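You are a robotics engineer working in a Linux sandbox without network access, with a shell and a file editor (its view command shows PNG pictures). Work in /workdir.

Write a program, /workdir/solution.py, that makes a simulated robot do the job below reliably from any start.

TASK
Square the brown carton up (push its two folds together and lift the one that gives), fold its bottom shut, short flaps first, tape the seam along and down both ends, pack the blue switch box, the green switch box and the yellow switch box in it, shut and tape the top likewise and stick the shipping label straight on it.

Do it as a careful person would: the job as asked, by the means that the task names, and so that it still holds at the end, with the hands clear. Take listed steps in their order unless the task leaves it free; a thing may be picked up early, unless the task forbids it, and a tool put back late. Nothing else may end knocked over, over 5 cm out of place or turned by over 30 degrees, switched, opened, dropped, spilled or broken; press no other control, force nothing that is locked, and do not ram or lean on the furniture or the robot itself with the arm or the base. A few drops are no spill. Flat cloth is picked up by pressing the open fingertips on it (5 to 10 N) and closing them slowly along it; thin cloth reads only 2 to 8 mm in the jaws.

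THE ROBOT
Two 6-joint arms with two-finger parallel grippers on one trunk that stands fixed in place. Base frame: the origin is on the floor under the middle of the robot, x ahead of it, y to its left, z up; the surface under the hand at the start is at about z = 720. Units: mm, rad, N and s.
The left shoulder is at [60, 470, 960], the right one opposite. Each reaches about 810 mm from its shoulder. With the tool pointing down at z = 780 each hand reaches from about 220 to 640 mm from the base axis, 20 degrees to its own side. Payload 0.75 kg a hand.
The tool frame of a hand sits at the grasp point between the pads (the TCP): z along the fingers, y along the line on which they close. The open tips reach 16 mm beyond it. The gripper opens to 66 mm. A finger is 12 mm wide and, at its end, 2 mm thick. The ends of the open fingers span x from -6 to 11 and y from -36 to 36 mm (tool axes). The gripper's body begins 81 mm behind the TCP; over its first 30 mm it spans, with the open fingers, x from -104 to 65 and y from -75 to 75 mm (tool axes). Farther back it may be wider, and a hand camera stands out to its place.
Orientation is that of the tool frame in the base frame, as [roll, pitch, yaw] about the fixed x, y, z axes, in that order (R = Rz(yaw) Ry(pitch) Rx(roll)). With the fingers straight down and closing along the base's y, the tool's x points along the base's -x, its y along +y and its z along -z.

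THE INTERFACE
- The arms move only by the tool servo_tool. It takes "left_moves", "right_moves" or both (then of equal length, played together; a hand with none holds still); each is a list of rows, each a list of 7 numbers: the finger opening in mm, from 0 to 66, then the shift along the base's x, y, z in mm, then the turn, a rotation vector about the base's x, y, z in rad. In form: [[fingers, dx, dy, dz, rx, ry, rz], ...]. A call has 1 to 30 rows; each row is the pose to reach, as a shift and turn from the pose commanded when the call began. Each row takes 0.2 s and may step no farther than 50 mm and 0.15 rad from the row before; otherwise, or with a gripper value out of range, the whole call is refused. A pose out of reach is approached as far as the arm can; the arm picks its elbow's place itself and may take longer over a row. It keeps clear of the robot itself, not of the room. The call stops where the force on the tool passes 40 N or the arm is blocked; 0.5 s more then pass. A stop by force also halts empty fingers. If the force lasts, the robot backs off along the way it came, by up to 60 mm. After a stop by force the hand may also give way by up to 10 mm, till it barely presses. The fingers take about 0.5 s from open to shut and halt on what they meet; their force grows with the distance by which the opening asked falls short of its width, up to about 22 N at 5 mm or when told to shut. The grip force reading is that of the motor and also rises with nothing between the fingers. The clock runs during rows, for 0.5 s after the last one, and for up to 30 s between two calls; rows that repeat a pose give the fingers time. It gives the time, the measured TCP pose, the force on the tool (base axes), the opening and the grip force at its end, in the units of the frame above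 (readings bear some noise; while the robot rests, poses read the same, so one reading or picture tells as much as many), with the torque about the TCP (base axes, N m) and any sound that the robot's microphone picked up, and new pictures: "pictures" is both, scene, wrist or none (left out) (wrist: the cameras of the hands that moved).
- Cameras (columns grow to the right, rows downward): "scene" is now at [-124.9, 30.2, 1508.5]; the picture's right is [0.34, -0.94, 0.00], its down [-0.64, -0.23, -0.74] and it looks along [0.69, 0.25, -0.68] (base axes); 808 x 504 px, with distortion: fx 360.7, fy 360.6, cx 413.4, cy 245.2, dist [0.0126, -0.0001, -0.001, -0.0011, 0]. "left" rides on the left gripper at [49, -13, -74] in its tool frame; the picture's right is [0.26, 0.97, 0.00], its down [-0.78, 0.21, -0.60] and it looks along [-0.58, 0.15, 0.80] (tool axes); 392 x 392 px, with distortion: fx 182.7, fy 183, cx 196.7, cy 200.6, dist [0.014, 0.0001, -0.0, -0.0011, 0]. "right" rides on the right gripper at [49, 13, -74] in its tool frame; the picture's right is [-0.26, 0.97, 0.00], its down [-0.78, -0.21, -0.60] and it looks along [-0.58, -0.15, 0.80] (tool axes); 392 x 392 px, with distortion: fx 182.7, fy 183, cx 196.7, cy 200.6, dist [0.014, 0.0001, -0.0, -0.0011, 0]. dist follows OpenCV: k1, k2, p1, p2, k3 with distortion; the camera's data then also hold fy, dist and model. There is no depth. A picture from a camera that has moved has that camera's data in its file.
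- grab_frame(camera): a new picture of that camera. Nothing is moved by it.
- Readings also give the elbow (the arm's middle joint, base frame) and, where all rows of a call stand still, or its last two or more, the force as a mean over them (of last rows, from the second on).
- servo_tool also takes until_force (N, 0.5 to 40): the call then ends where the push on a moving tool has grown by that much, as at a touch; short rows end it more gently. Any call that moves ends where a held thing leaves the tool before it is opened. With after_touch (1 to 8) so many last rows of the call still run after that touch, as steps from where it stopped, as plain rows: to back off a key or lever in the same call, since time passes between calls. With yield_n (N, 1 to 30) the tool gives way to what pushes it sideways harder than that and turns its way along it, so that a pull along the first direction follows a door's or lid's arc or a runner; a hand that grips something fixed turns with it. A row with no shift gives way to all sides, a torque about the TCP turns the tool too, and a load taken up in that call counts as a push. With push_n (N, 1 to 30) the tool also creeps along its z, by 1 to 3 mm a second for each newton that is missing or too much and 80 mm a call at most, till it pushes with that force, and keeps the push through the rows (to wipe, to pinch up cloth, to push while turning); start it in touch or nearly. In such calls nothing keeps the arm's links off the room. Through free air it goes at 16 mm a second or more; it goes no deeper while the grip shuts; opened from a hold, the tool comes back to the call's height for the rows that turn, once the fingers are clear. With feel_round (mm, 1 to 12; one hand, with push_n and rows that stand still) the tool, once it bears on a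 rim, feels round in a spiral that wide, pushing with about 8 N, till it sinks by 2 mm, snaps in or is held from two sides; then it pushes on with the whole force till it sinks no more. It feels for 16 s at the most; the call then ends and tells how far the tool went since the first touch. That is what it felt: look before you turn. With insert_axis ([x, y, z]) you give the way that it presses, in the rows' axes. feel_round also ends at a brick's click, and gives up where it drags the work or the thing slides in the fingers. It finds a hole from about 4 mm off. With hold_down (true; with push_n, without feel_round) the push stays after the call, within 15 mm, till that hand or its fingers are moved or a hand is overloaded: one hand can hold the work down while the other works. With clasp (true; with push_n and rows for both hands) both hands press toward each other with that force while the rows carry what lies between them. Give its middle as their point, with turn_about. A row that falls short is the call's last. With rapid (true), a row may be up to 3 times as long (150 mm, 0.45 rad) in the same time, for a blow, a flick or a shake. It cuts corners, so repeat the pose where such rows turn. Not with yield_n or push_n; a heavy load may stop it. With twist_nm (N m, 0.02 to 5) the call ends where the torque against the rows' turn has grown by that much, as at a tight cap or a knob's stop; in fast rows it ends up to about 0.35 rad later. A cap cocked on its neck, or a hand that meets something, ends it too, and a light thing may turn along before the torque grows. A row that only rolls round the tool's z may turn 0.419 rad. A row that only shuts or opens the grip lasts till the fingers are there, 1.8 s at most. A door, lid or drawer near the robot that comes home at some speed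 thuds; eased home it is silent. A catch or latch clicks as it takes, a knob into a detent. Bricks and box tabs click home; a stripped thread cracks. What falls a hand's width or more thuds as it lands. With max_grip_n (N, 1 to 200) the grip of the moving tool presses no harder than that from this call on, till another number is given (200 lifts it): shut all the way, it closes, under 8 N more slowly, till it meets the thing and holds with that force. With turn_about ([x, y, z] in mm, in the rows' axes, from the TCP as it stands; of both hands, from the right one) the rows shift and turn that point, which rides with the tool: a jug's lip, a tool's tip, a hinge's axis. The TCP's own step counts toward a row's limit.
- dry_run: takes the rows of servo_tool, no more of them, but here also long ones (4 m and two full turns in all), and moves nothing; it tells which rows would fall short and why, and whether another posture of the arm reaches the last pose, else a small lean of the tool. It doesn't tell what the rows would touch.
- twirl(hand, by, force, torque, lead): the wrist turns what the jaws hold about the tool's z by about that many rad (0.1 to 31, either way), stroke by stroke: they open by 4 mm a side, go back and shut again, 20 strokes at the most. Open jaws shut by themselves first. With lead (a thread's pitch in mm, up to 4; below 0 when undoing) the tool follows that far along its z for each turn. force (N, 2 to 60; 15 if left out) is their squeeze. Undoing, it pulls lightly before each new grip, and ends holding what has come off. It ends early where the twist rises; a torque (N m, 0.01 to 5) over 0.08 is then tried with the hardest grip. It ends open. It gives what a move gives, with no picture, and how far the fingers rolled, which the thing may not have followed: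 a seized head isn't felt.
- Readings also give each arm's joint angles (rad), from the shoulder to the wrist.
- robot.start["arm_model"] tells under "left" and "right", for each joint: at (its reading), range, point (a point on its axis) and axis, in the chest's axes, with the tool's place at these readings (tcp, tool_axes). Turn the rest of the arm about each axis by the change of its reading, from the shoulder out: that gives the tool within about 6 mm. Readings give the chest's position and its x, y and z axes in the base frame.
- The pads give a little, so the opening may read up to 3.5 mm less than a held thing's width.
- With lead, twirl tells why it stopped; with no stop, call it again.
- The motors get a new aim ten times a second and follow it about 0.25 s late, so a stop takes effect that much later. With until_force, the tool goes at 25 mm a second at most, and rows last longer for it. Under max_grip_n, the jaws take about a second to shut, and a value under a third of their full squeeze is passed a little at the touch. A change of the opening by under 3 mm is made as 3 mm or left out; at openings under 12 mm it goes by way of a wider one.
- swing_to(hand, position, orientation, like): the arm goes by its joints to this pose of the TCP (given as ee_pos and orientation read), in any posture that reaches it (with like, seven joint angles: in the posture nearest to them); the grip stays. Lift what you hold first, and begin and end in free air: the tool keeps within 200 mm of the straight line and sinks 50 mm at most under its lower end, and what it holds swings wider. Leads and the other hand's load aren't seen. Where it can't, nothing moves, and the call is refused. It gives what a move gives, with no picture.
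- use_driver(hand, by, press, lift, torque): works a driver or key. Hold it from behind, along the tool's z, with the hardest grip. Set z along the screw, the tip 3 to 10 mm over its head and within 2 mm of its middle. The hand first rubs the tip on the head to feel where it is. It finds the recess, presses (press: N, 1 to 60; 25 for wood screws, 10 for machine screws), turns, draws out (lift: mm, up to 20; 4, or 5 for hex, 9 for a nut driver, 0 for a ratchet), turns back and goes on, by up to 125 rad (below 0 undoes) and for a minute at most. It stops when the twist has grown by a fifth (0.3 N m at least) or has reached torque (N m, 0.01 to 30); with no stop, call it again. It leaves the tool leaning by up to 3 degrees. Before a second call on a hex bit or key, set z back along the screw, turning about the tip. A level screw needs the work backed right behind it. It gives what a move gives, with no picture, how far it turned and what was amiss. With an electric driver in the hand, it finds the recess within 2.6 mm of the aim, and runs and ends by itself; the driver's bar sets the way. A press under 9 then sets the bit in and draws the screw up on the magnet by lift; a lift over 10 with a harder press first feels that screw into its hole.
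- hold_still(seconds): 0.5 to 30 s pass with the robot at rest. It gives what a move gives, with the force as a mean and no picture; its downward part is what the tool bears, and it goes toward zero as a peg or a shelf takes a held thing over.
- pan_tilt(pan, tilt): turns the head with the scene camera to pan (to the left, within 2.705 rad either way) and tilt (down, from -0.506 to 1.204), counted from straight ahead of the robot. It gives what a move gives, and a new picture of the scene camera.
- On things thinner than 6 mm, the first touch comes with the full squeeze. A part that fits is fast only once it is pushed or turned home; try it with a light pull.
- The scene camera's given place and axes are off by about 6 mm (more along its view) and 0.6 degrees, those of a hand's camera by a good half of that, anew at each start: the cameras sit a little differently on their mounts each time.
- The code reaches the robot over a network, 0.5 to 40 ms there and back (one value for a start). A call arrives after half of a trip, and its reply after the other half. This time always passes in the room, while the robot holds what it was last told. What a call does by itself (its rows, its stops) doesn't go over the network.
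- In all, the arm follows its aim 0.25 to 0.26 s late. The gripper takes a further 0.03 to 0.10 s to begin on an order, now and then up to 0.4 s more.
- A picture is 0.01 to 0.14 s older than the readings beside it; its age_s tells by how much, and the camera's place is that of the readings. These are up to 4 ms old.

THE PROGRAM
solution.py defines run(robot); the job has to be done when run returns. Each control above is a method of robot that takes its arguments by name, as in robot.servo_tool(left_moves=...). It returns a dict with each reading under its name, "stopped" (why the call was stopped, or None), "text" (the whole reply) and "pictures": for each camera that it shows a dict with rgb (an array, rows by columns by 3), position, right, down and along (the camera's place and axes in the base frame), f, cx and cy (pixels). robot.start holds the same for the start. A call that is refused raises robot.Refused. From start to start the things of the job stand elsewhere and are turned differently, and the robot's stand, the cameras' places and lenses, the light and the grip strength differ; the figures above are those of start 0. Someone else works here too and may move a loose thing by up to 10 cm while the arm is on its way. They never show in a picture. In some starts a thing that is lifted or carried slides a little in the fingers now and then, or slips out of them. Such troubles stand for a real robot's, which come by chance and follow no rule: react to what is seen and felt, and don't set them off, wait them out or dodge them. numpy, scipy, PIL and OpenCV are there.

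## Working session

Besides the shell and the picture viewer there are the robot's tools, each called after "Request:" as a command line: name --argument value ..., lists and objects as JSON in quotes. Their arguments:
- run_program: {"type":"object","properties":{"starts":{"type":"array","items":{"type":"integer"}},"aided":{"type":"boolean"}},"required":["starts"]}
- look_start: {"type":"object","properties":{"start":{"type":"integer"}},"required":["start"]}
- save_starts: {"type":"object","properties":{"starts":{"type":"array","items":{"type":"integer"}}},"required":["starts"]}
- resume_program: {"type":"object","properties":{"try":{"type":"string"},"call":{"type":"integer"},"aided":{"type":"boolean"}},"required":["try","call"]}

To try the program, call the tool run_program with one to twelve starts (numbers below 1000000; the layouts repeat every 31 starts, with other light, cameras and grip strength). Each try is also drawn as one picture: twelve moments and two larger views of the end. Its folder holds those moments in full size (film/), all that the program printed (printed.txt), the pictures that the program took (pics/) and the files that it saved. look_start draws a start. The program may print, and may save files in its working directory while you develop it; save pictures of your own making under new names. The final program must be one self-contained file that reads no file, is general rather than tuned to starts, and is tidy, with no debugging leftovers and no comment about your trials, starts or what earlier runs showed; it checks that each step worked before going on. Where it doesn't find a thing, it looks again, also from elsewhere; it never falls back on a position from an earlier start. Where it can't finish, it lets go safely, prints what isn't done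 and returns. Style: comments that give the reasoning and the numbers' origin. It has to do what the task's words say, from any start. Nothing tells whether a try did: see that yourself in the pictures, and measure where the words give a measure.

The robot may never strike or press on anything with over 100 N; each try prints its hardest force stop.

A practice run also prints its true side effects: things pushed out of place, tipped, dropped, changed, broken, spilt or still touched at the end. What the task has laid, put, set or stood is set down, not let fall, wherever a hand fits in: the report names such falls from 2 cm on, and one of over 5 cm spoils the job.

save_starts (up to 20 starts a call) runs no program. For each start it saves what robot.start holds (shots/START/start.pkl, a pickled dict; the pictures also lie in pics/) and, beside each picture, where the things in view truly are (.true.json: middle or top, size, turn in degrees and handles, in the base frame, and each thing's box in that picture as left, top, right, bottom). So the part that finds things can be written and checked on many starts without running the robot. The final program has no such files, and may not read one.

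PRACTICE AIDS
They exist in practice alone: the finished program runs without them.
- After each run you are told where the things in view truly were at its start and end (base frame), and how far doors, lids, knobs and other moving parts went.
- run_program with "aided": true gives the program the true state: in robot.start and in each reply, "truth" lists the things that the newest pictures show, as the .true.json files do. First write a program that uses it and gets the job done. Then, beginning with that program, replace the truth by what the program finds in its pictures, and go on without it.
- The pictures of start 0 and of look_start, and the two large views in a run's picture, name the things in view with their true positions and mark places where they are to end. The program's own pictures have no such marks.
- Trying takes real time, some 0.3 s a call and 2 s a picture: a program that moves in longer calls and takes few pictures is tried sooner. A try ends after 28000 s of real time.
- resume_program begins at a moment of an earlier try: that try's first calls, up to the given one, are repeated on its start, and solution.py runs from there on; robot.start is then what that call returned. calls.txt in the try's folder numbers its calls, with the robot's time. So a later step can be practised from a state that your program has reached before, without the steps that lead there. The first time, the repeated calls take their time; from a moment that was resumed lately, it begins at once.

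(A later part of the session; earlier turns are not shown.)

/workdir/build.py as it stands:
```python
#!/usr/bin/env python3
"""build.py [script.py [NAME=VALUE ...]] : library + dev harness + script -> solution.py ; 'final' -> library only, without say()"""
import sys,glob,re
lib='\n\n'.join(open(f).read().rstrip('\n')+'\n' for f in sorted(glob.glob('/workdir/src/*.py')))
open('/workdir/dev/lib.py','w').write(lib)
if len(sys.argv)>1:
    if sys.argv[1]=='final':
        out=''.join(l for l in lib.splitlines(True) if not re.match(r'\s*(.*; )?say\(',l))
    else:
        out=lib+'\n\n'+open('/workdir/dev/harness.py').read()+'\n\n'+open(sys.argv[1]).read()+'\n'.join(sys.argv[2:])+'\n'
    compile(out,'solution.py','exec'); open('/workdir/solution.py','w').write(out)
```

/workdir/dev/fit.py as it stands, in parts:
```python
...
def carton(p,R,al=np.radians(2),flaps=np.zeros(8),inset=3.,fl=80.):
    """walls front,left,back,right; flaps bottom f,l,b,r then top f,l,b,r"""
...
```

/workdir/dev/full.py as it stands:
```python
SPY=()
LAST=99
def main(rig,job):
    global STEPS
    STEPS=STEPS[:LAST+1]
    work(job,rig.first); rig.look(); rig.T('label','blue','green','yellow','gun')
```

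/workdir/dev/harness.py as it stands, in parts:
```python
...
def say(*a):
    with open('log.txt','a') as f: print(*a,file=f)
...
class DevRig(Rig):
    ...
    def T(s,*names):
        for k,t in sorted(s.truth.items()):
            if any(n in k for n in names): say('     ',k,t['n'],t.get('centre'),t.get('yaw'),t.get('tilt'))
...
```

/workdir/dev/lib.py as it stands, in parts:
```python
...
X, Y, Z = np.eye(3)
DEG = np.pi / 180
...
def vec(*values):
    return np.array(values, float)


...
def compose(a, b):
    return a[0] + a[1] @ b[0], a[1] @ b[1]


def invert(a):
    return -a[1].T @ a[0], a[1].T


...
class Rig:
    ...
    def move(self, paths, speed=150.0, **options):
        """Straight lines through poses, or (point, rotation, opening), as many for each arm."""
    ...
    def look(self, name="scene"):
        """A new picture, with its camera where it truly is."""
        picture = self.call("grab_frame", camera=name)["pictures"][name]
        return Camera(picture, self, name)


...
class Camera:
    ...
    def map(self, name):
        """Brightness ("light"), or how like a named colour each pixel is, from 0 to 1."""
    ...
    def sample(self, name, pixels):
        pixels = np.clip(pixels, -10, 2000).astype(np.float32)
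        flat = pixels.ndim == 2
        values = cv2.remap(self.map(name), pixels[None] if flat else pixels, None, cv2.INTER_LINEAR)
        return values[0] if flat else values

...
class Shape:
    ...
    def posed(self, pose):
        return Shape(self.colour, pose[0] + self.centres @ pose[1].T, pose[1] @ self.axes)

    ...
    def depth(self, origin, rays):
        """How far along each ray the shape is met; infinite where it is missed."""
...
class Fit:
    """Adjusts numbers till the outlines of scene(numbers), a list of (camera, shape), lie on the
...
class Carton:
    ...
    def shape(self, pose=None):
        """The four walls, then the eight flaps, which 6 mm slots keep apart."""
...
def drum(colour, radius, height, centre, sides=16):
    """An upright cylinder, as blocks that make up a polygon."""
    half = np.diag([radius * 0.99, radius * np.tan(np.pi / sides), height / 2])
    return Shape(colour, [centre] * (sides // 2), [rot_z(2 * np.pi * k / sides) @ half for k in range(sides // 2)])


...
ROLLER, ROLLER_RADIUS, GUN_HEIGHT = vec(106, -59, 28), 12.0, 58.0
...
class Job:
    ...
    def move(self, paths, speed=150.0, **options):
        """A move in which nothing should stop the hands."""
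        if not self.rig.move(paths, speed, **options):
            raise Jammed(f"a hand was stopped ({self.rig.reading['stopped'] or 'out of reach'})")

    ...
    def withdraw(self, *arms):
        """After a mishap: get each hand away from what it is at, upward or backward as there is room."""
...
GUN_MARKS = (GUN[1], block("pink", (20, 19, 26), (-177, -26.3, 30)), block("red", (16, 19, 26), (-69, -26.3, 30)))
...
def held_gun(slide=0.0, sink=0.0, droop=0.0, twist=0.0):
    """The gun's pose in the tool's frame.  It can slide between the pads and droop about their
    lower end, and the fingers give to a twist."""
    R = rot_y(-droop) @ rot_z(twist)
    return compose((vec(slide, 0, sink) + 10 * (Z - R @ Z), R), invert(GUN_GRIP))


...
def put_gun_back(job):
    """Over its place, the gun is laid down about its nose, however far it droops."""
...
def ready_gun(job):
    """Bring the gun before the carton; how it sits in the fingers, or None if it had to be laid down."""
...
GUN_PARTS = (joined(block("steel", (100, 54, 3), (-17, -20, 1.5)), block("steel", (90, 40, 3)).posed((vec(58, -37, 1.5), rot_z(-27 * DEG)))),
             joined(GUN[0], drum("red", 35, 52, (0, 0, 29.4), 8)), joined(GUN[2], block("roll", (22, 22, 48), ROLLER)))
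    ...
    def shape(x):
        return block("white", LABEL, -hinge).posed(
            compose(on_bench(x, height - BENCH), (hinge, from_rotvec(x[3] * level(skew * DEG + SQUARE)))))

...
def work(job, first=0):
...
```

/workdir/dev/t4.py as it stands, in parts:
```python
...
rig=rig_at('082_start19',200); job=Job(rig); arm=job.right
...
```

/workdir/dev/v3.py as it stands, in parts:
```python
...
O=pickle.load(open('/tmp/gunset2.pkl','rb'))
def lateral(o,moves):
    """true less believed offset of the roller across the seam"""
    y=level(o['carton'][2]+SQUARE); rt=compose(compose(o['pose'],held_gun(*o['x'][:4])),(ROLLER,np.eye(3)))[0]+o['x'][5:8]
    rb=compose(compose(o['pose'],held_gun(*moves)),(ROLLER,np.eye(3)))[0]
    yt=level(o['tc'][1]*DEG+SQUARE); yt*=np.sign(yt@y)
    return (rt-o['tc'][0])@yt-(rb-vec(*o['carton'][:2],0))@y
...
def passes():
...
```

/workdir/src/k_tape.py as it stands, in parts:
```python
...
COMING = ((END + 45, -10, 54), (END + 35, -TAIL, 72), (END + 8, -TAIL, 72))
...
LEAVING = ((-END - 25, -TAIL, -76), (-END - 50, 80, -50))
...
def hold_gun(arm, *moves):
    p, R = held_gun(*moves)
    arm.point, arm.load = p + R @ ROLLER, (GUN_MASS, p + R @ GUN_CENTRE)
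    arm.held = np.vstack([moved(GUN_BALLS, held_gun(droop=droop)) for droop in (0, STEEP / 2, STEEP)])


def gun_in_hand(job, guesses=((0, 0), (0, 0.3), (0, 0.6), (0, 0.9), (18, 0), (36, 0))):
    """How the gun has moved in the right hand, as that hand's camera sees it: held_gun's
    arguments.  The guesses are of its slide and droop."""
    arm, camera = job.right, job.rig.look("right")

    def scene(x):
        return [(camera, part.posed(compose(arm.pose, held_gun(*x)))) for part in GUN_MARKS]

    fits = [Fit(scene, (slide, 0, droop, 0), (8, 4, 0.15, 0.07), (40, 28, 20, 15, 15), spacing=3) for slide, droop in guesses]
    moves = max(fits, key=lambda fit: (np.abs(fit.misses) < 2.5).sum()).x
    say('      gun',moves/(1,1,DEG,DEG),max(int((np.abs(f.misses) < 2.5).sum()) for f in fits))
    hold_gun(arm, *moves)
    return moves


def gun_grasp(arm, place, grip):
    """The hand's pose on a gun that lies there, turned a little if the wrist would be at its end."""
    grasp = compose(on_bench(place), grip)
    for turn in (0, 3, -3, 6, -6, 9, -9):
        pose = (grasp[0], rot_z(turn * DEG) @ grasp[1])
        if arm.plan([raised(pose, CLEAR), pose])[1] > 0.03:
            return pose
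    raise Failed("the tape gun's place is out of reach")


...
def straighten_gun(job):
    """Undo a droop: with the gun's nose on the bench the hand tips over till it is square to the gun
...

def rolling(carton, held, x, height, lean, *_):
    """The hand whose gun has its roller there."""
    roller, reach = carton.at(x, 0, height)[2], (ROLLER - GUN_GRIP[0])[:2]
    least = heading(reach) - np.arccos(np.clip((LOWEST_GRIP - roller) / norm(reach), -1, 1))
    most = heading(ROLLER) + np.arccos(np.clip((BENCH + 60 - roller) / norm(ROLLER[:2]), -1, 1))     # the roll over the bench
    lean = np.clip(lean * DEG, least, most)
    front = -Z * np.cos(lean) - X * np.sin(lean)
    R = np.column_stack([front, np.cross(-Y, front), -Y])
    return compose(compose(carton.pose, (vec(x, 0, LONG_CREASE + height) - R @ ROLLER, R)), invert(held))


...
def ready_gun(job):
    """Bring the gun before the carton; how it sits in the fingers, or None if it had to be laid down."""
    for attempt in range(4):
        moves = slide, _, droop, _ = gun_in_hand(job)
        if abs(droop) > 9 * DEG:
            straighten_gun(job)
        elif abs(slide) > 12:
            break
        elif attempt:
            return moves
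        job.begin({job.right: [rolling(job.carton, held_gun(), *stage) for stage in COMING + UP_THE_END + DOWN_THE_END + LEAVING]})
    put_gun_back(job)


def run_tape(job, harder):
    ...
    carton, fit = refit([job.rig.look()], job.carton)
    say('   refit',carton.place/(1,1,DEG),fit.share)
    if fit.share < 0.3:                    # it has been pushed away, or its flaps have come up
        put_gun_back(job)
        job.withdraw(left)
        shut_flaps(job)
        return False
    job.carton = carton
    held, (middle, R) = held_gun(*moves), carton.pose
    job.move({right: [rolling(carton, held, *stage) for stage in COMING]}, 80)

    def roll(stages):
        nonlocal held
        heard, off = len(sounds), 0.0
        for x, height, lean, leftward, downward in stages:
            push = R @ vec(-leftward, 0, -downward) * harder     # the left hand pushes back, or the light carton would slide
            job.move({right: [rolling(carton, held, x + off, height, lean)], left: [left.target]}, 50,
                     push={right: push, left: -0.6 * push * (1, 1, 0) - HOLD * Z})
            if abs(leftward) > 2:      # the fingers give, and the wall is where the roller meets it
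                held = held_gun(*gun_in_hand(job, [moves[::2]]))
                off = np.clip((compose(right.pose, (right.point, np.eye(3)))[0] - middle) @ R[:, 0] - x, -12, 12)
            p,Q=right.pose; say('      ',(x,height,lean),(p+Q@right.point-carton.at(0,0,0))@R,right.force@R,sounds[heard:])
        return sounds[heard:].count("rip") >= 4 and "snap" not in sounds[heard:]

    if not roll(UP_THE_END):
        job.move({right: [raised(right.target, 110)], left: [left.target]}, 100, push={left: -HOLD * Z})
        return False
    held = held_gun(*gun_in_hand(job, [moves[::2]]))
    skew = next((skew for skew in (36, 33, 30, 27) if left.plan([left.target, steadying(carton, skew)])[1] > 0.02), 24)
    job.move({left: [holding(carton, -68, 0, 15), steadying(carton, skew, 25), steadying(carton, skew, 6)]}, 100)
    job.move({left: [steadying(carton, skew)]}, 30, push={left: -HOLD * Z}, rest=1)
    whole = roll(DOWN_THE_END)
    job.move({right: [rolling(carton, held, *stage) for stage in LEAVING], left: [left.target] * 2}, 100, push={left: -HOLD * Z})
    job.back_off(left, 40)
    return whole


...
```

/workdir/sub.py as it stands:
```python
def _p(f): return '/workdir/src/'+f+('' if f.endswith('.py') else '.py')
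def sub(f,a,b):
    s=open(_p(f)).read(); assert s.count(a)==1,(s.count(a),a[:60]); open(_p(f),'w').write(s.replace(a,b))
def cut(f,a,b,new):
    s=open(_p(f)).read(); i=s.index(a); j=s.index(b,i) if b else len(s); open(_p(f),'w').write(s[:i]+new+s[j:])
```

```bash
cd /workdir && cat > dev/v6.py <<'EOF'
from v3 import *
import time
def fit(o,start,spread=(8,4,.15,.07),reaches=(40,28,20,15,15),marks=GUN_MARKS,prior=None):
    cam=o['cam']
    return Fit(lambda x:[(cam,part.posed(compose(o['pose'],held_gun(*x)))) for part in marks],start,spread,reaches,spacing=3,prior=prior)
PS=[P for P in passes() if len(P)==10]
def test(name,first,nxt):
    A=[];X=[]
    for P in PS:
        es=[first(P[0])]
        for k,o in enumerate(P[1:]): es.append(nxt(o,es,k+2))
        A.append([lateral(o,m) for o,m in zip(P,es)])
        X.append([compose(held_gun(*m),(ROLLER,np.eye(3)))[0][:2]-compose(held_gun(*o['x'][:4]),(ROLLER,np.eye(3)))[0][:2] for o,m in zip(P,es)])
    A=np.array(A); X=np.array(X)
    print(name,'mean',A.mean(0),'rms %.1f max %.1f step %.1f/%.1f'%(np.sqrt((A**2).mean()),np.abs(A).max(),np.diff(A).std(),np.abs(np.diff(A)).max()),'xy jitter',np.diff(X,axis=1).std((0,1)),flush=True)
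z=np.zeros(4)
ROLL=drum('roll',53,49,(0,0,28.5))
if __name__=='__main__':
  f0=lambda o:fit(o,z).x
  test('old',f0,lambda o,es,k:fit(o,es[0]*(1,0,1,0)).x)
  test('blend',f0,lambda o,es,k:(lambda x:x+(es[-1]-x)*(0,.7,.7,0))(fit(o,es[0]*(1,0,1,0)).x))
  test('prior',f0,lambda o,es,k:fit(o,es[-1],(8,1,.01,.07)).x)
  r=(30,20,12,8,6)
  test('tight',lambda o:fit(o,z,reaches=r).x,lambda o,es,k:fit(o,es[0]*(1,0,1,0),reaches=r).x)
  s=(8,1.5,.15,.07)
  test('sink1.5',lambda o:fit(o,z,s).x,lambda o,es,k:fit(o,es[0]*(1,0,1,0),s).x)
  s2=(8,.1,.15,.07)
  test('sink0',lambda o:fit(o,z,s2).x,lambda o,es,k:fit(o,es[0]*(1,0,1,0),s2).x)
  m=GUN_MARKS+(ROLL,)
  test('roll',lambda o:fit(o,z,marks=m).x,lambda o,es,k:fit(o,es[0]*(1,0,1,0),marks=m).x)
EOF
cd dev && time python3 v6.py | sed 's/  */ /g;s/\[ /[/g' | head -60
```

```text
old mean [-2.1 -2.7 -2.7 -2.6 -3.5 -1.6 2.7 1.8 2. 1.2] rms 4.3 max 13.5 step 3.3/12.5 xy jitter [1.5 1.7]
blend mean [-2.1 -2.1 -2.4 -2.2 -2.8 -2.1 -1.4 -1.3 -0.6 -0.4] rms 3.9 max 13.5 step 1.6/7.1 xy jitter [1.5 1.7]
prior mean [-2.1 -2. -2.2 -1.8 -2.2 -1.7 -2.5 -3.1 -3. -2.9] rms 4.8 max 15.6 step 1.5/6.5 xy jitter [1.4 1.7]
tight mean [-2.5 -2.8 -2.8 -3.2 -3.8 -2.4 2. 1.5 1.7 1.1] rms 4.8 max 18.7 step 3.9/14.3 xy jitter [1.5 1.8]
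sink1.5 mean [-2. -2.6 -2.8 -2.5 -3.1 -2.7 -2.6 -2.8 -2.4 -3.1] rms 4.8 max 17.2 step 2.2/14.4 xy jitter [1.5 1.7]
sink0 mean [-1.9 -2.5 -2.7 -2.5 -2.8 -3. -4.5 -4.7 -4.1 -4.8] rms 5.4 max 16.7 step 1.9/13.9 xy jitter [1.5 1.7]
roll mean [-0. -0. -0.1 0.8 0.1 0.5 1.6 0.7 0.8 -0.3] rms 4.6 max 21.6 step 2.8/25.6 xy jitter [1.5 1.7]
real	2m44.570s
user	2m41.095s
sys	0m3.537s
```

```bash
cd /workdir && cat > e.py <<'EOF'
from sub import *
cut('k_tape.py','def gun_in_hand(job, guesses','def gun_grasp','''def gun_in_hand(job, before=None):
    """How the gun has moved in the right hand, as that hand's camera sees it: held_gun's arguments.
    Its marks are fitted from where it was and, if that leaves red unexplained, from wherever it may be."""
    arm, camera = job.right, job.rig.look("right")
    pixels = np.argwhere(np.ones(np.array(camera.rgb.shape[1::-1]) // 8)) * 8.0 + 4
    rays, votes = camera.rays(pixels), (2 * camera.sample("pink", pixels) - 1) * (camera.sample("light", pixels) > 30)

    def posed(parts, moves):
        return [part.posed(compose(arm.pose, held_gun(*moves))) for part in parts]

    def explained(moves):
        red, roll = (part.depth(camera.p, rays) for part in posed(GUN_PARTS[1:], moves))
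        return votes @ (red < roll) / max(votes.clip(0).sum(), 1)

    def fitted(start):
        return Fit(lambda x: [(camera, part) for part in posed(GUN_MARKS, x)], start, (8, 4, 0.15, 0.07), (40, 28, 20, 15, 15), spacing=3).x

    moves = fitted(np.zeros(4) if before is None else before * (1, 0, 1, 0))
    if explained(moves) < 0.7:
        guesses = sorted((vec(slide, slide / 5, droop * DEG, twist * DEG) for slide in range(-10, 101, 10)
                          for droop in range(-16, 97, 8) for twist in (-12, 0, 12)), key=explained)
        moves = max([moves, guesses[-1], *map(fitted, guesses[-3:])], key=explained)
    elif before is not None and abs(moves[2] - before[2]) < 5 * DEG:
        moves += (before - moves) * (0, 0.7, 0.7, 0)       # one picture is up to 1 cm off across the seam
    say('      gun',moves/(1,1,DEG,DEG),round(explained(moves),2))
    hold_gun(arm, *moves)
    return moves


''')
sub('k_tape.py','''        moves = slide, _, droop, _ = gun_in_hand(job)
        if abs(droop) > 9 * DEG:
            straighten_gun(job)
        elif abs(slide) > 12:
            break
''','''        moves = slide, _, droop, twist = gun_in_hand(job)
        if abs(slide) > 12 + 12 * abs(droop) or abs(twist) > 9 * DEG:
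            break
        if abs(droop) > 9 * DEG:
            straighten_gun(job)
''')
sub('k_tape.py','''    held, (middle, R) = held_gun(*moves), carton.pose
    job.move({right: [rolling(carton, held, *stage) for stage in COMING]}, 80)

    def roll(stages):
        nonlocal held
''','''    middle, R = carton.pose
    job.move({right: [rolling(carton, moves, *stage) for stage in COMING]}, 80)

    def roll(stages):
        nonlocal moves
''')
sub('k_tape.py','rolling(carton, held, x + off','rolling(carton, moves, x + off')
sub('k_tape.py','''                held = held_gun(*gun_in_hand(job, [moves[::2]]))
                off''','''                moves = gun_in_hand(job, moves)
                off''')
sub('k_tape.py','''    held = held_gun(*gun_in_hand(job, [moves[::2]]))
''','''    moves = gun_in_hand(job, moves)
''')
sub('k_tape.py','rolling(carton, held, *stage) for stage in LEAVING','rolling(carton, moves, *stage) for stage in LEAVING')
sub('k_tape.py','rolling(job.carton, held_gun(), *stage)','rolling(job.carton, (), *stage)')
sub('k_tape.py','''def rolling(carton, held, x, height, lean, *_):
    """The hand whose gun has its roller there."""''','''def rolling(carton, moves, x, height, lean, *_):
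    """The hand whose gun, having moved so in it, has its roller there."""''')
sub('k_tape.py','R @ ROLLER, R)), invert(held))','R @ ROLLER, R)), invert(held_gun(*moves)))')
EOF
python3 e.py; python3 build.py; cat > dev/v7.py <<'EOF'
from v3 import *
import time
class A: pass
S=[]
lib.say=lambda *a:S.append(a)
part=int(sys.argv[1]); E=[]
for o in O[part::2]:
    w=o['w'].split('.')[0]
    if w in('roll','run_tape') and o['n']%3 and o['run']!='099_start123': continue
    job=A(); job.right=A(); job.right.pose=o['pose']; job.rig=A(); job.rig.look=lambda n:o['cam']
    t=time.time(); m=gun_in_hand(job); t=time.time()-t; o['cam'].maps={}
    d=(m-o['x'][:4])/(1,1,DEG,DEG); E.append((S[-1][-1],t>.6))
    if abs(d[0])>19 or abs(d[2])>7 or abs(d[3])>6 or S[-1][-1]<.6: print(o['run'],o['n'],w,m/(1,1,DEG,DEG),o['x'][:4]/(1,1,DEG,DEG),S[-1][-1],round(t,1))
E=np.array(E); print(np.percentile(100*E[:,0],(1,10,25,50,75,99)),E[:,1].mean(),len(E))
EOF
cd dev; (python3 v7.py 0 > /tmp/o1 & python3 v7.py 1 > /tmp/o2; wait); cat /tmp/o1 /tmp/o2 | sort | sed 's/  */ /g;s/\[ /[/g' | head -70
```

```text
093_start93 197 put_gun_back [7.6 5.1 11.7 0.7] [-8.7 -1.4 28.8 0.2] 0.72 0.1
093_start97 207 ready_gun [2.7 -0.7 47. -0.2] [-1.1 -3.2 46.2 -0.3] 0.57 2.8
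093_start97 248 put_gun_back [3.2 -0.2 53.7 0.2] [-0.6 -2.4 52.7 0.1] 0.48 2.5
093_start97 495 ready_gun [10. 2. 56. 0.] [0.4 -2.3 50.2 -0.3] 0.5 2.5
093_start97 537 put_gun_back [10. 2. 56. 0.] [1.1 -1.2 52.1 0.1] 0.46 2.6
095_start114 163 ready_gun [4.1 3.9 13.2 0.9] [1.3 -3.5 21. 0.2] 0.83 0.0
099_start123 476 ready_gun [67.4 12.8 -12.8 -1.7] [71.9 19.4 -0.5 -4.1] 0.95 2.5
099_start123 482 roll [90. 18. -8. 0.] [60.1 14.3 -4.4 4.2] 0.67 2.4
099_start123 484 roll [91. 17.3 -2.2 -1. ] [58.2 16.5 -2.3 0.2] 0.91 2.5
099_start123 486 roll [77.2 15.1 -1.5 -1.3] [58. 16.8 -2.1 -1.6] 0.95 2.8
099_start123 505 roll [76.8 15.3 -3.5 -0.3] [55.6 10.5 -9.6 0.8] 0.91 2.4
[63.3 79. 87. 92. 94. 98. ] 0.1417004 247
[64.8 78. 86. 91. 94. 98.6] 0.1446281 242
```

```bash
cd /workdir && cat > e.py <<'EOF'
from sub import *
sub('k_tape.py','''    if explained(moves) < 0.7:
''','''    if before is None or explained(moves) < 0.7:
''')
sub('k_tape.py','''        moves = max([moves, guesses[-1], *map(fitted, guesses[-3:])], key=explained)
    elif before is not None and abs(''','''        best = max([guesses[-1], *map(fitted, guesses[-3:])], key=explained)
        moves = best if explained(best) > explained(moves) + 0.05 else moves
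    elif abs(''')
sub('k_tape.py','''    Its marks are fitted from where it was and, if that leaves red unexplained, from wherever it may be."""''','''    Its marks are fitted from where it was just before or, failing that, from wherever it best explains the red."""''')
EOF
python3 e.py; python3 build.py dev/full.py; grep -n "#47[0-9]\|STEP" runs/099_start123/log.txt | cut -c1-120; grep -n "gun \[" runs/099_start123/log.txt | sed -n 12,16p
```

```text
1:== STEP 0 finding the things call 0
8:== STEP 1 squaring the carton up call 44
64:== STEP 2 standing it bottom up call 87
79:== STEP 3 folding the bottom shut call 99
115:== STEP 4 taping the bottom call 134
234:== STEP 5 turning the carton over call 202
273:== STEP 6 packing the boxes call 236
483:== STEP 7 folding the top shut call 426
517:== STEP 8 taping the top call 460
528:#470 pass.hold_down L 385 -133 832 e -1 -1 1 a1 F -2 1 18 w66 |  
529:   T#471 91 b ? ? ? ? t 90 90 90 90 @ 411 -196 772  
532:#473 straighten_gun R 504 -542 965 e 0 0 2 a0 F 2 0 -7 w22 |  
533:   T#476 91 b ? ? ? ? t 90 90 90 90 @ 411 -196 772  
535:   T#477 91 b ? ? ? ? t 90 90 90 90 @ 411 -196 772  
538:#478 _pass.run_tape R 553 -524 870 e 11 -58 35 a9 F 7 -15 12 w22 |  
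540:#479 run_tape.roll L 385 -133 832 e -1 -2 1 a1 F -2 2 18 w66 | R 550 -508 870 e 12 -50 34 a8 F 6 -15 15 w22 |  
784:== STEP 9 sticking the label on call 624
213:      gun [0.7 1.7 3.2 0.6] 55
215:      gun [ 1.2  3.9 34.1 -1.3] 44
530:      gun [ 2.2  4.3 31.3 -1.9] 43
534:      gun [-6.7  1.1 -1.2  3. ] 14
542:      gun [-8.1  1.6 -2.1  3.4] 14
```

Request:
resume_program --try "099_start123" --call 476 --aided true

```text
start 123: the program ran to its end; ended at 851 s after 3 calls; force stops 0; side effects: ship carton back top is still touched; ship carton front top is still touched; ship gun is still touched; picture: runs/104_start123/film.png
truly, at the start (base frame, mm): brown carton middle [404.0, -63.0, 722.0], turned -112.0 degrees; blue switch box middle [381.0, 121.0, 743.0], turned -1.0 degrees; brown carton inside top [362.0, -47.0, 803.0], turned -112.0 degrees; green switch box middle [350.0, 199.0, 743.0], turned 179.0 degrees; yellow switch box middle [372.0, 292.0, 743.0], turned 9.0 degrees; shipping label middle [604.0, 99.0, 795.0], turned -77.0 degrees; brown carton left bottom flap middle [334.0, -3.0, 728.0], turned to 0.0 degrees (shut 90.0, open 0.0); brown carton left wall middle [415.0, -35.0, 728.0], turned to 2.0 degrees (shut 90.0, open 0.0); brown carton front bottom flap middle [319.0, -29.0, 722.0], turned to 0.0 degrees (shut 90.0, open 0.0); brown carton left top flap middle [496.0, -68.0, 728.0], turned to 0.0 degrees (shut 90.0, open 0.0); brown carton back bottom flap middle [259.0, -178.0, 731.0], turned to 0.0 degrees (shut 90.0, open 0.0); brown carton back wall middle [344.0, -212.0, 731.0], turned to 178.0 degrees (shut 90.0, open 0.0); brown carton front top flap middle [489.0, -98.0, 722.0], turned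 to 0.0 degrees (shut 90.0, open 0.0); brown carton back top flap middle [429.0, -246.0, 731.0], turned to 0.0 degrees (shut 90.0, open 0.0); label feeder middle [629.0, 105.0, 757.0], turned -77.0 degrees
truly, at the end (base frame, mm): brown carton middle [487.0, -166.0, 772.0], turned -67.0 degrees; blue switch box middle [388.0, -120.0, 750.0], turned 26.0 degrees; green switch box middle [456.0, -268.0, 750.0], turned -158.0 degrees; yellow switch box middle [422.0, -192.0, 746.0], turned 23.0 degrees; shipping label middle [604.0, 99.0, 795.0], turned -77.0 degrees; brown carton left top flap middle [382.0, -131.0, 819.0], turned to 90.0 degrees (shut 90.0, open 0.0); brown carton left wall middle [367.0, -93.0, 772.0], turned to 91.4 degrees (shut 90.0, open 0.0); brown carton front top flap middle [450.0, -182.0, 823.0], turned to 90.3 degrees (shut 90.0, open 0.0); brown carton back top flap middle [372.0, -210.0, 823.0], turned to 90.3 degrees (shut 90.0, open 0.0); brown carton left bottom flap middle [382.0, -131.0, 725.0], turned to 89.7 degrees (shut 90.0, open 0.0); brown carton back wall middle [335.0, -226.0, 772.0], turned to 88.6 degrees (shut 90.0, open 0.0); brown carton front bottom flap middle [450.0, -182.0, 722.0], turned to 90.0 degrees (shut 90.0, open 0.0); red tape gun middle [533.0, -432.0, 806.0], turned 112.0 degrees; brown carton right top flap middle [440.0, -261.0, 819.0], turned to 90.0 degrees (shut 90.0, open 0.0); brown carton right wall middle [455.0, -299.0, 772.0], turned to 91.4 degrees (shut 90.0, open 0.0); label feeder middle [629.0, 105.0, 757.0], turned -77.0 degrees
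truly, parts that move: brown carton left bottom flap turns from 90 (shut) to 0 (open) degrees: 0 at the start, 0 to 104.6 on the way, 89.7 at the end; brown carton left wall turns from 90 (shut) to 0 (open) degrees: 2 at the start, 2 to 135 on the way, 91.4 at the end; brown carton front bottom flap turns from 90 (shut) to 0 (open) degrees: 0 at the start, -1.6 to 90.3 on the way, 90 at the end; brown carton left top flap turns from 90 (shut) to 0 (open) degrees: 0 at the start, 0 to 101.9 on the way, 90 at the end; brown carton back bottom flap turns from 90 (shut) to 0 (open) degrees: 0 at the start, -23.7 to 90.3 on the way, 90 at the end; brown carton back wall turns from 90 (shut) to 0 (open) degrees: 178 at the start, 45 to 178 on the way, 88.6 at the end; brown carton front top flap turns from 90 (shut) to 0 (open) degrees: 0 at the start, -22.7 to 90.3 on the way, 90.3 at the end; brown carton back top flap turns from 90 (shut) to 0 (open) degrees: 0 at the start, -1.2 to 90.3 on the way, 90.3 at the end
```

```bash
cd /workdir && grep -v "T#\|found\|gun?\|run_tape.roll\|tight" runs/104_start123/log.txt | cut -c1-120 | head -70
```

```text
match 0.0
resumed /workdir/runs/099_start123 477
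== STEP 8 taping the top call 477
#478 pass.hold_down L 386 -133 831 e -0 -1 0 a1 F -2 3 19 w66 |  
      gun [ 68.5  12.3 -12.5  -1.5] 0.96
      gun [74.2 13.1 -9.5 -1.9] 0.95
", line 2696, in main
", line 2585, in work
", line 2553, in tape_seam
", line 2454, in repeat
", line 2549, in one_pass
", line 1725, in run_tape
", line 1717, in ready_gun
", line 1661, in put_gun_back
", line 1592, in gun_grasp
", line 589, in on_bench
TypeError: 'NoneType' object is not subscriptable

calls 480 sim 847 real 22 cpu 10
```

```bash
cd /workdir && cat > dev/full.py <<'EOF'
SPY=()
LAST=99
def main(rig,job):
    global STEPS
    STEPS=STEPS[:LAST+1]
    if job.right.load and rig.first in (4,8):
        try: ready_gun(job) is None or put_gun_back(job)
        except Failed as e: say('TROUBLE',e); job.withdraw(job.right)
    work(job,rig.first); rig.look(); rig.T('label','blue','green','yellow','gun')
EOF
python3 build.py dev/full.py LAST=8
```

```text
(no output)
```

Request:
resume_program --try "099_start123" --call 476 --aided true

```text
start 123: the program ran to its end; ended at 1031 s after 100 calls; force stops 0; side effects: none; picture: runs/105_start123/film.png
truly, at the start (base frame, mm): brown carton middle [404.0, -63.0, 722.0], turned -112.0 degrees; blue switch box middle [381.0, 121.0, 743.0], turned -1.0 degrees; brown carton inside top [362.0, -47.0, 803.0], turned -112.0 degrees; green switch box middle [350.0, 199.0, 743.0], turned 179.0 degrees; yellow switch box middle [372.0, 292.0, 743.0], turned 9.0 degrees; shipping label middle [604.0, 99.0, 795.0], turned -77.0 degrees; brown carton left bottom flap middle [334.0, -3.0, 728.0], turned to 0.0 degrees (shut 90.0, open 0.0); brown carton left wall middle [415.0, -35.0, 728.0], turned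 to 2.0 degrees (shut 90.0, open 0.0); brown carton front bottom flap middle [319.0, -29.0, 722.0], turned to 0.0 degrees (shut 90.0, open 0.0); brown carton left top flap middle [496.0, -68.0, 728.0], turned to 0.0 degrees (shut 90.0, open 0.0); brown carton back bottom flap middle [259.0, -178.0, 731.0], turned to 0.0 degrees (shut 90.0, open 0.0); brown carton back wall middle [344.0, -212.0, 731.0], turned to 178.0 degrees (shut 90.0, open 0.0); brown carton front top flap middle [489.0, -98.0, 722.0], turned to 0.0 degrees (shut 90.0, open 0.0); brown carton back top flap middle [429.0, -246.0, 731.0], turned to 0.0 degrees (shut 90.0, open 0.0); label feeder middle [629.0, 105.0, 757.0], turned -77.0 degrees
truly, at the end (base frame, mm): brown carton middle [487.0, -166.0, 772.0], turned -67.0 degrees; shipping label middle [604.0, 99.0, 795.0], turned -77.0 degrees; red tape gun middle [517.0, -476.0, 749.0], turned -169.0 degrees; brown carton right top flap middle [440.0, -261.0, 819.0], turned to 89.8 degrees (shut 90.0, open 0.0); brown carton right wall middle [455.0, -299.0, 772.0], turned to 91.4 degrees (shut 90.0, open 0.0); brown carton back top flap middle [372.0, -210.0, 823.0], turned to 89.9 degrees (shut 90.0, open 0.0)
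truly, parts that move: brown carton left bottom flap turns from 90 (shut) to 0 (open) degrees: 0 at the start, 0 to 0 on the way, 0 at the end; brown carton left wall turns from 90 (shut) to 0 (open) degrees: 2 at the start, 2 to 91.4 on the way, 91.4 at the end; brown carton front bottom flap turns from 90 (shut) to 0 (open) degrees: 0 at the start, 0 to 90 on the way, 90 at the end; brown carton left top flap turns from 90 (shut) to 0 (open) degrees: 0 at the start, 0 to 90 on the way, 89.8 at the end; brown carton back bottom flap turns from 90 (shut) to 0 (open) degrees: 0 at the start, 0 to 90 on the way, 90 at the end; brown carton back wall turns from 90 (shut) to 0 (open) degrees: 178 at the start, 88.6 to 178 on the way, 88.6 at the end; brown carton front top flap turns from 90 (shut) to 0 (open) degrees: 0 at the start, 0 to 90.3 on the way, 90.1 at the end; brown carton back top flap turns from 90 (shut) to 0 (open) degrees: 0 at the start, 0 to 90.3 on the way, 89.9 at the end
```

```bash
cd /workdir && grep -v "T#\|found\|gun?\|run_tape.roll\|tight" runs/105_start123/log.txt | cut -c1-120 | head -70
```

```text
match 0.0
resumed /workdir/runs/099_start123 477
      gun [ 66.4  12.7 -13.2  -1.4] 0.95
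      gun [ 66.3  12.8 -13.3  -1.2] 0.95
   !481 stopped in row 21 (right hand): the held thing left the tool; the commanded pose is now the measured one
TROUBLE the right hand has lost what it held
#482 ithdraw.let_go R 542 -580 1019 e 1 -0 2 a0 F 0 0 -2 w14 |  
#483 withdraw R 543 -581 1072 e 2 -1 10 a1 F 1 -0 -2 w14 |  
#484 withdraw R 542 -581 1116 e 1 -1 9 a1 F 1 -1 -1 w14 |  
#485 withdraw R 542 -581 1175 e 1 -1 8 a1 F -3 0 -3 w14 |  
== STEP 8 taping the top call 486
   lie
   lie
   lie
   lie
   lie flat: 4251 [ 674. -490.  144.] on its roll: 3118 [ 578. -450.  156.] on its roller: 2768 [ 602. -410.  132.]
   lie
   lie flat: 7625 [ 666. -490.  152.]
   drag gun [ 666. -490.  152.] 33 3 right [-179.9    5.9    0. ] [ 0.3 -0.  -0.9]
#494 drag.begin R 674 -490 850 e 2 -0 -0 a1 F -2 -0 1 w0 |  
#495 slide_gun.drag R 671 -490 788 e -0 0 0 a0 F 0 -0 2 w0 |  
#496 slide_gun.drag R 671 -491 781 e -1 -1 1 a0 F -6 -1 21 w0 |  
#497 slide_gun.drag R 491 -485 780 e -1 -1 0 a0 F 8 -1 10 w0 |  
#498 slide_gun.drag R 490 -484 780 e -1 -0 0 a0 F 1 -1 4 w0 |  
#499 slide_gun.drag R 491 -484 850 e -1 0 0 a0 F 0 -0 -2 w0 |  
   lie
   lie flat: 17911 [ 492. -490.  192.] upside down: 8350 [ 492. -482.  204.] on its roll: 6374 [ 484. -434.  180.] on it
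   lie
   lie
   lie flat: 18478 [ 490. -490.  192.] upside down: 9585 [ 490. -482.  204.] on its roll: 3835 [ 490. -434.  180.] on it
   lie
   lie flat: 31928 [ 490. -486.  192.] upside down: 13795 [ 490. -482.  208.] on its roll: 9239 [ 478. -454.  188.] on i
#507 take_gun.begin R 555 -446 854 e -1 -1 -2 a0 F -2 -0 1 w50 |  
   gun place [ 490.6 -485.   191.2] [1.0, 1.0]
#510 epeat.take_gun R 555 -445 786 e -1 0 0 a0 F 1 -1 1 w50 |  
   gun place [ 490.1 -484.6  191.1] [1.0, 1.0]
#512 epeat.take_gun R 554 -444 734 e -2 1 -2 a0 F -0 0 1 w50 |  
#513 epeat.take_gun R 554 -444 734 e -2 0 -2 a0 F -4 -1 4 w22 |  
#514 e_gun.back_off R 557 -444 939 e 0 1 3 a1 F 1 0 -6 w22 |  
#515 pass.hold_down L 388 -131 833 e 2 0 2 a0 F 2 -1 8 w66 |  
      gun [-2.   0.7 10.6 -0.6] 0.92
#518 straighten_gun R 504 -544 965 e -0 -2 2 a1 F 3 -0 -6 w22 |  
      gun [-2.2  2.   4.2 -0.6] 0.95
   refit [ 413.2 -191.   -67. ] 0.7935779816513762
#523 _pass.run_tape R 542 -467 839 e 1 -0 3 a1 F 2 -1 -7 w22 |  
      gun [-1.8  1.8  4.3 -0.7] 0.94
       (125.5, -42.0, 72) [128.6   1.3 -41.2] [ 4.   0.9 -7.7] []
   !526 heard: rip
      gun [-2.7  2.   4.5 -1.1] 0.94
       (125.5, -42.0, 72) [129.6   2.1 -42.5] [ 3.5 -1.  -6.6] ['rip']
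      gun [-2.6  2.3  4.7 -1.3] 0.93
       (125.5, -25, 72) [128.8   1.2 -28.7] [ 4.1 -1.1 -2.1] ['rip']
   !530 heard: rip
      gun [-3.3  2.3  4.8 -1.7] 0.94
       (125.5, -2, 72) [123.3  -1.2   3.4] [ 2.8  0.9 -7.4] ['rip', 'rip']
       (125.5, 15.75, 45) [119.8  -0.4  17.4] [ 1.6  2.  -8.2] ['rip', 'rip']
       (103.5, 16.75, 8) [101.1   0.3  18.8] [ 1.2  3.7 -6.6] ['rip', 'rip']
   !534 heard: rip
       (98.5, 13.75, -5) [93.8 -2.4 14.8] [1.  0.6 1.3] ['rip', 'rip', 'rip']
   !535 heard: rip, rip
       (0, 13.75, -9) [-5.9  3.6 15.5] [ 1.3 -2.   5.8] ['rip', 'rip', 'rip', 'rip', 'rip']
      gun [-1.2  1.6  4.4 -0.3] 0.97
#537 _pass.run_tape L 437 -90 850 e 3 -1 12 a1 F -4 3 2 w0 |  
#538 _pass.run_tape L 435 -89 832 e 1 0 1 a1 F -1 1 13 w0 |  
   !539 heard: rip, rip
       (-70, 13.75, -12) [-72.9   0.1  14.1] [ 2.8 -1.2  4.8] ['rip', 'rip']
   !540 heard: rip
       (-107.5, 13.75, -22) [-119.3   -3.5    9. ] [-0.2 -2.5 -2.8] ['rip', 'rip', 'rip']
       (-129.5, 9, -50) [-131.8   -1.2    5.8] [ 3.5 -0.9 -2.6] ['rip', 'rip', 'rip']
       (-129.5, -5, -74) [-130.4   -0.6  -10.3] [ 3.4 -1.9 -2.3] ['rip', 'rip', 'rip']
```

```bash
cd /workdir && python3 build.py dev/full.py
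```

```text
(no output)
```

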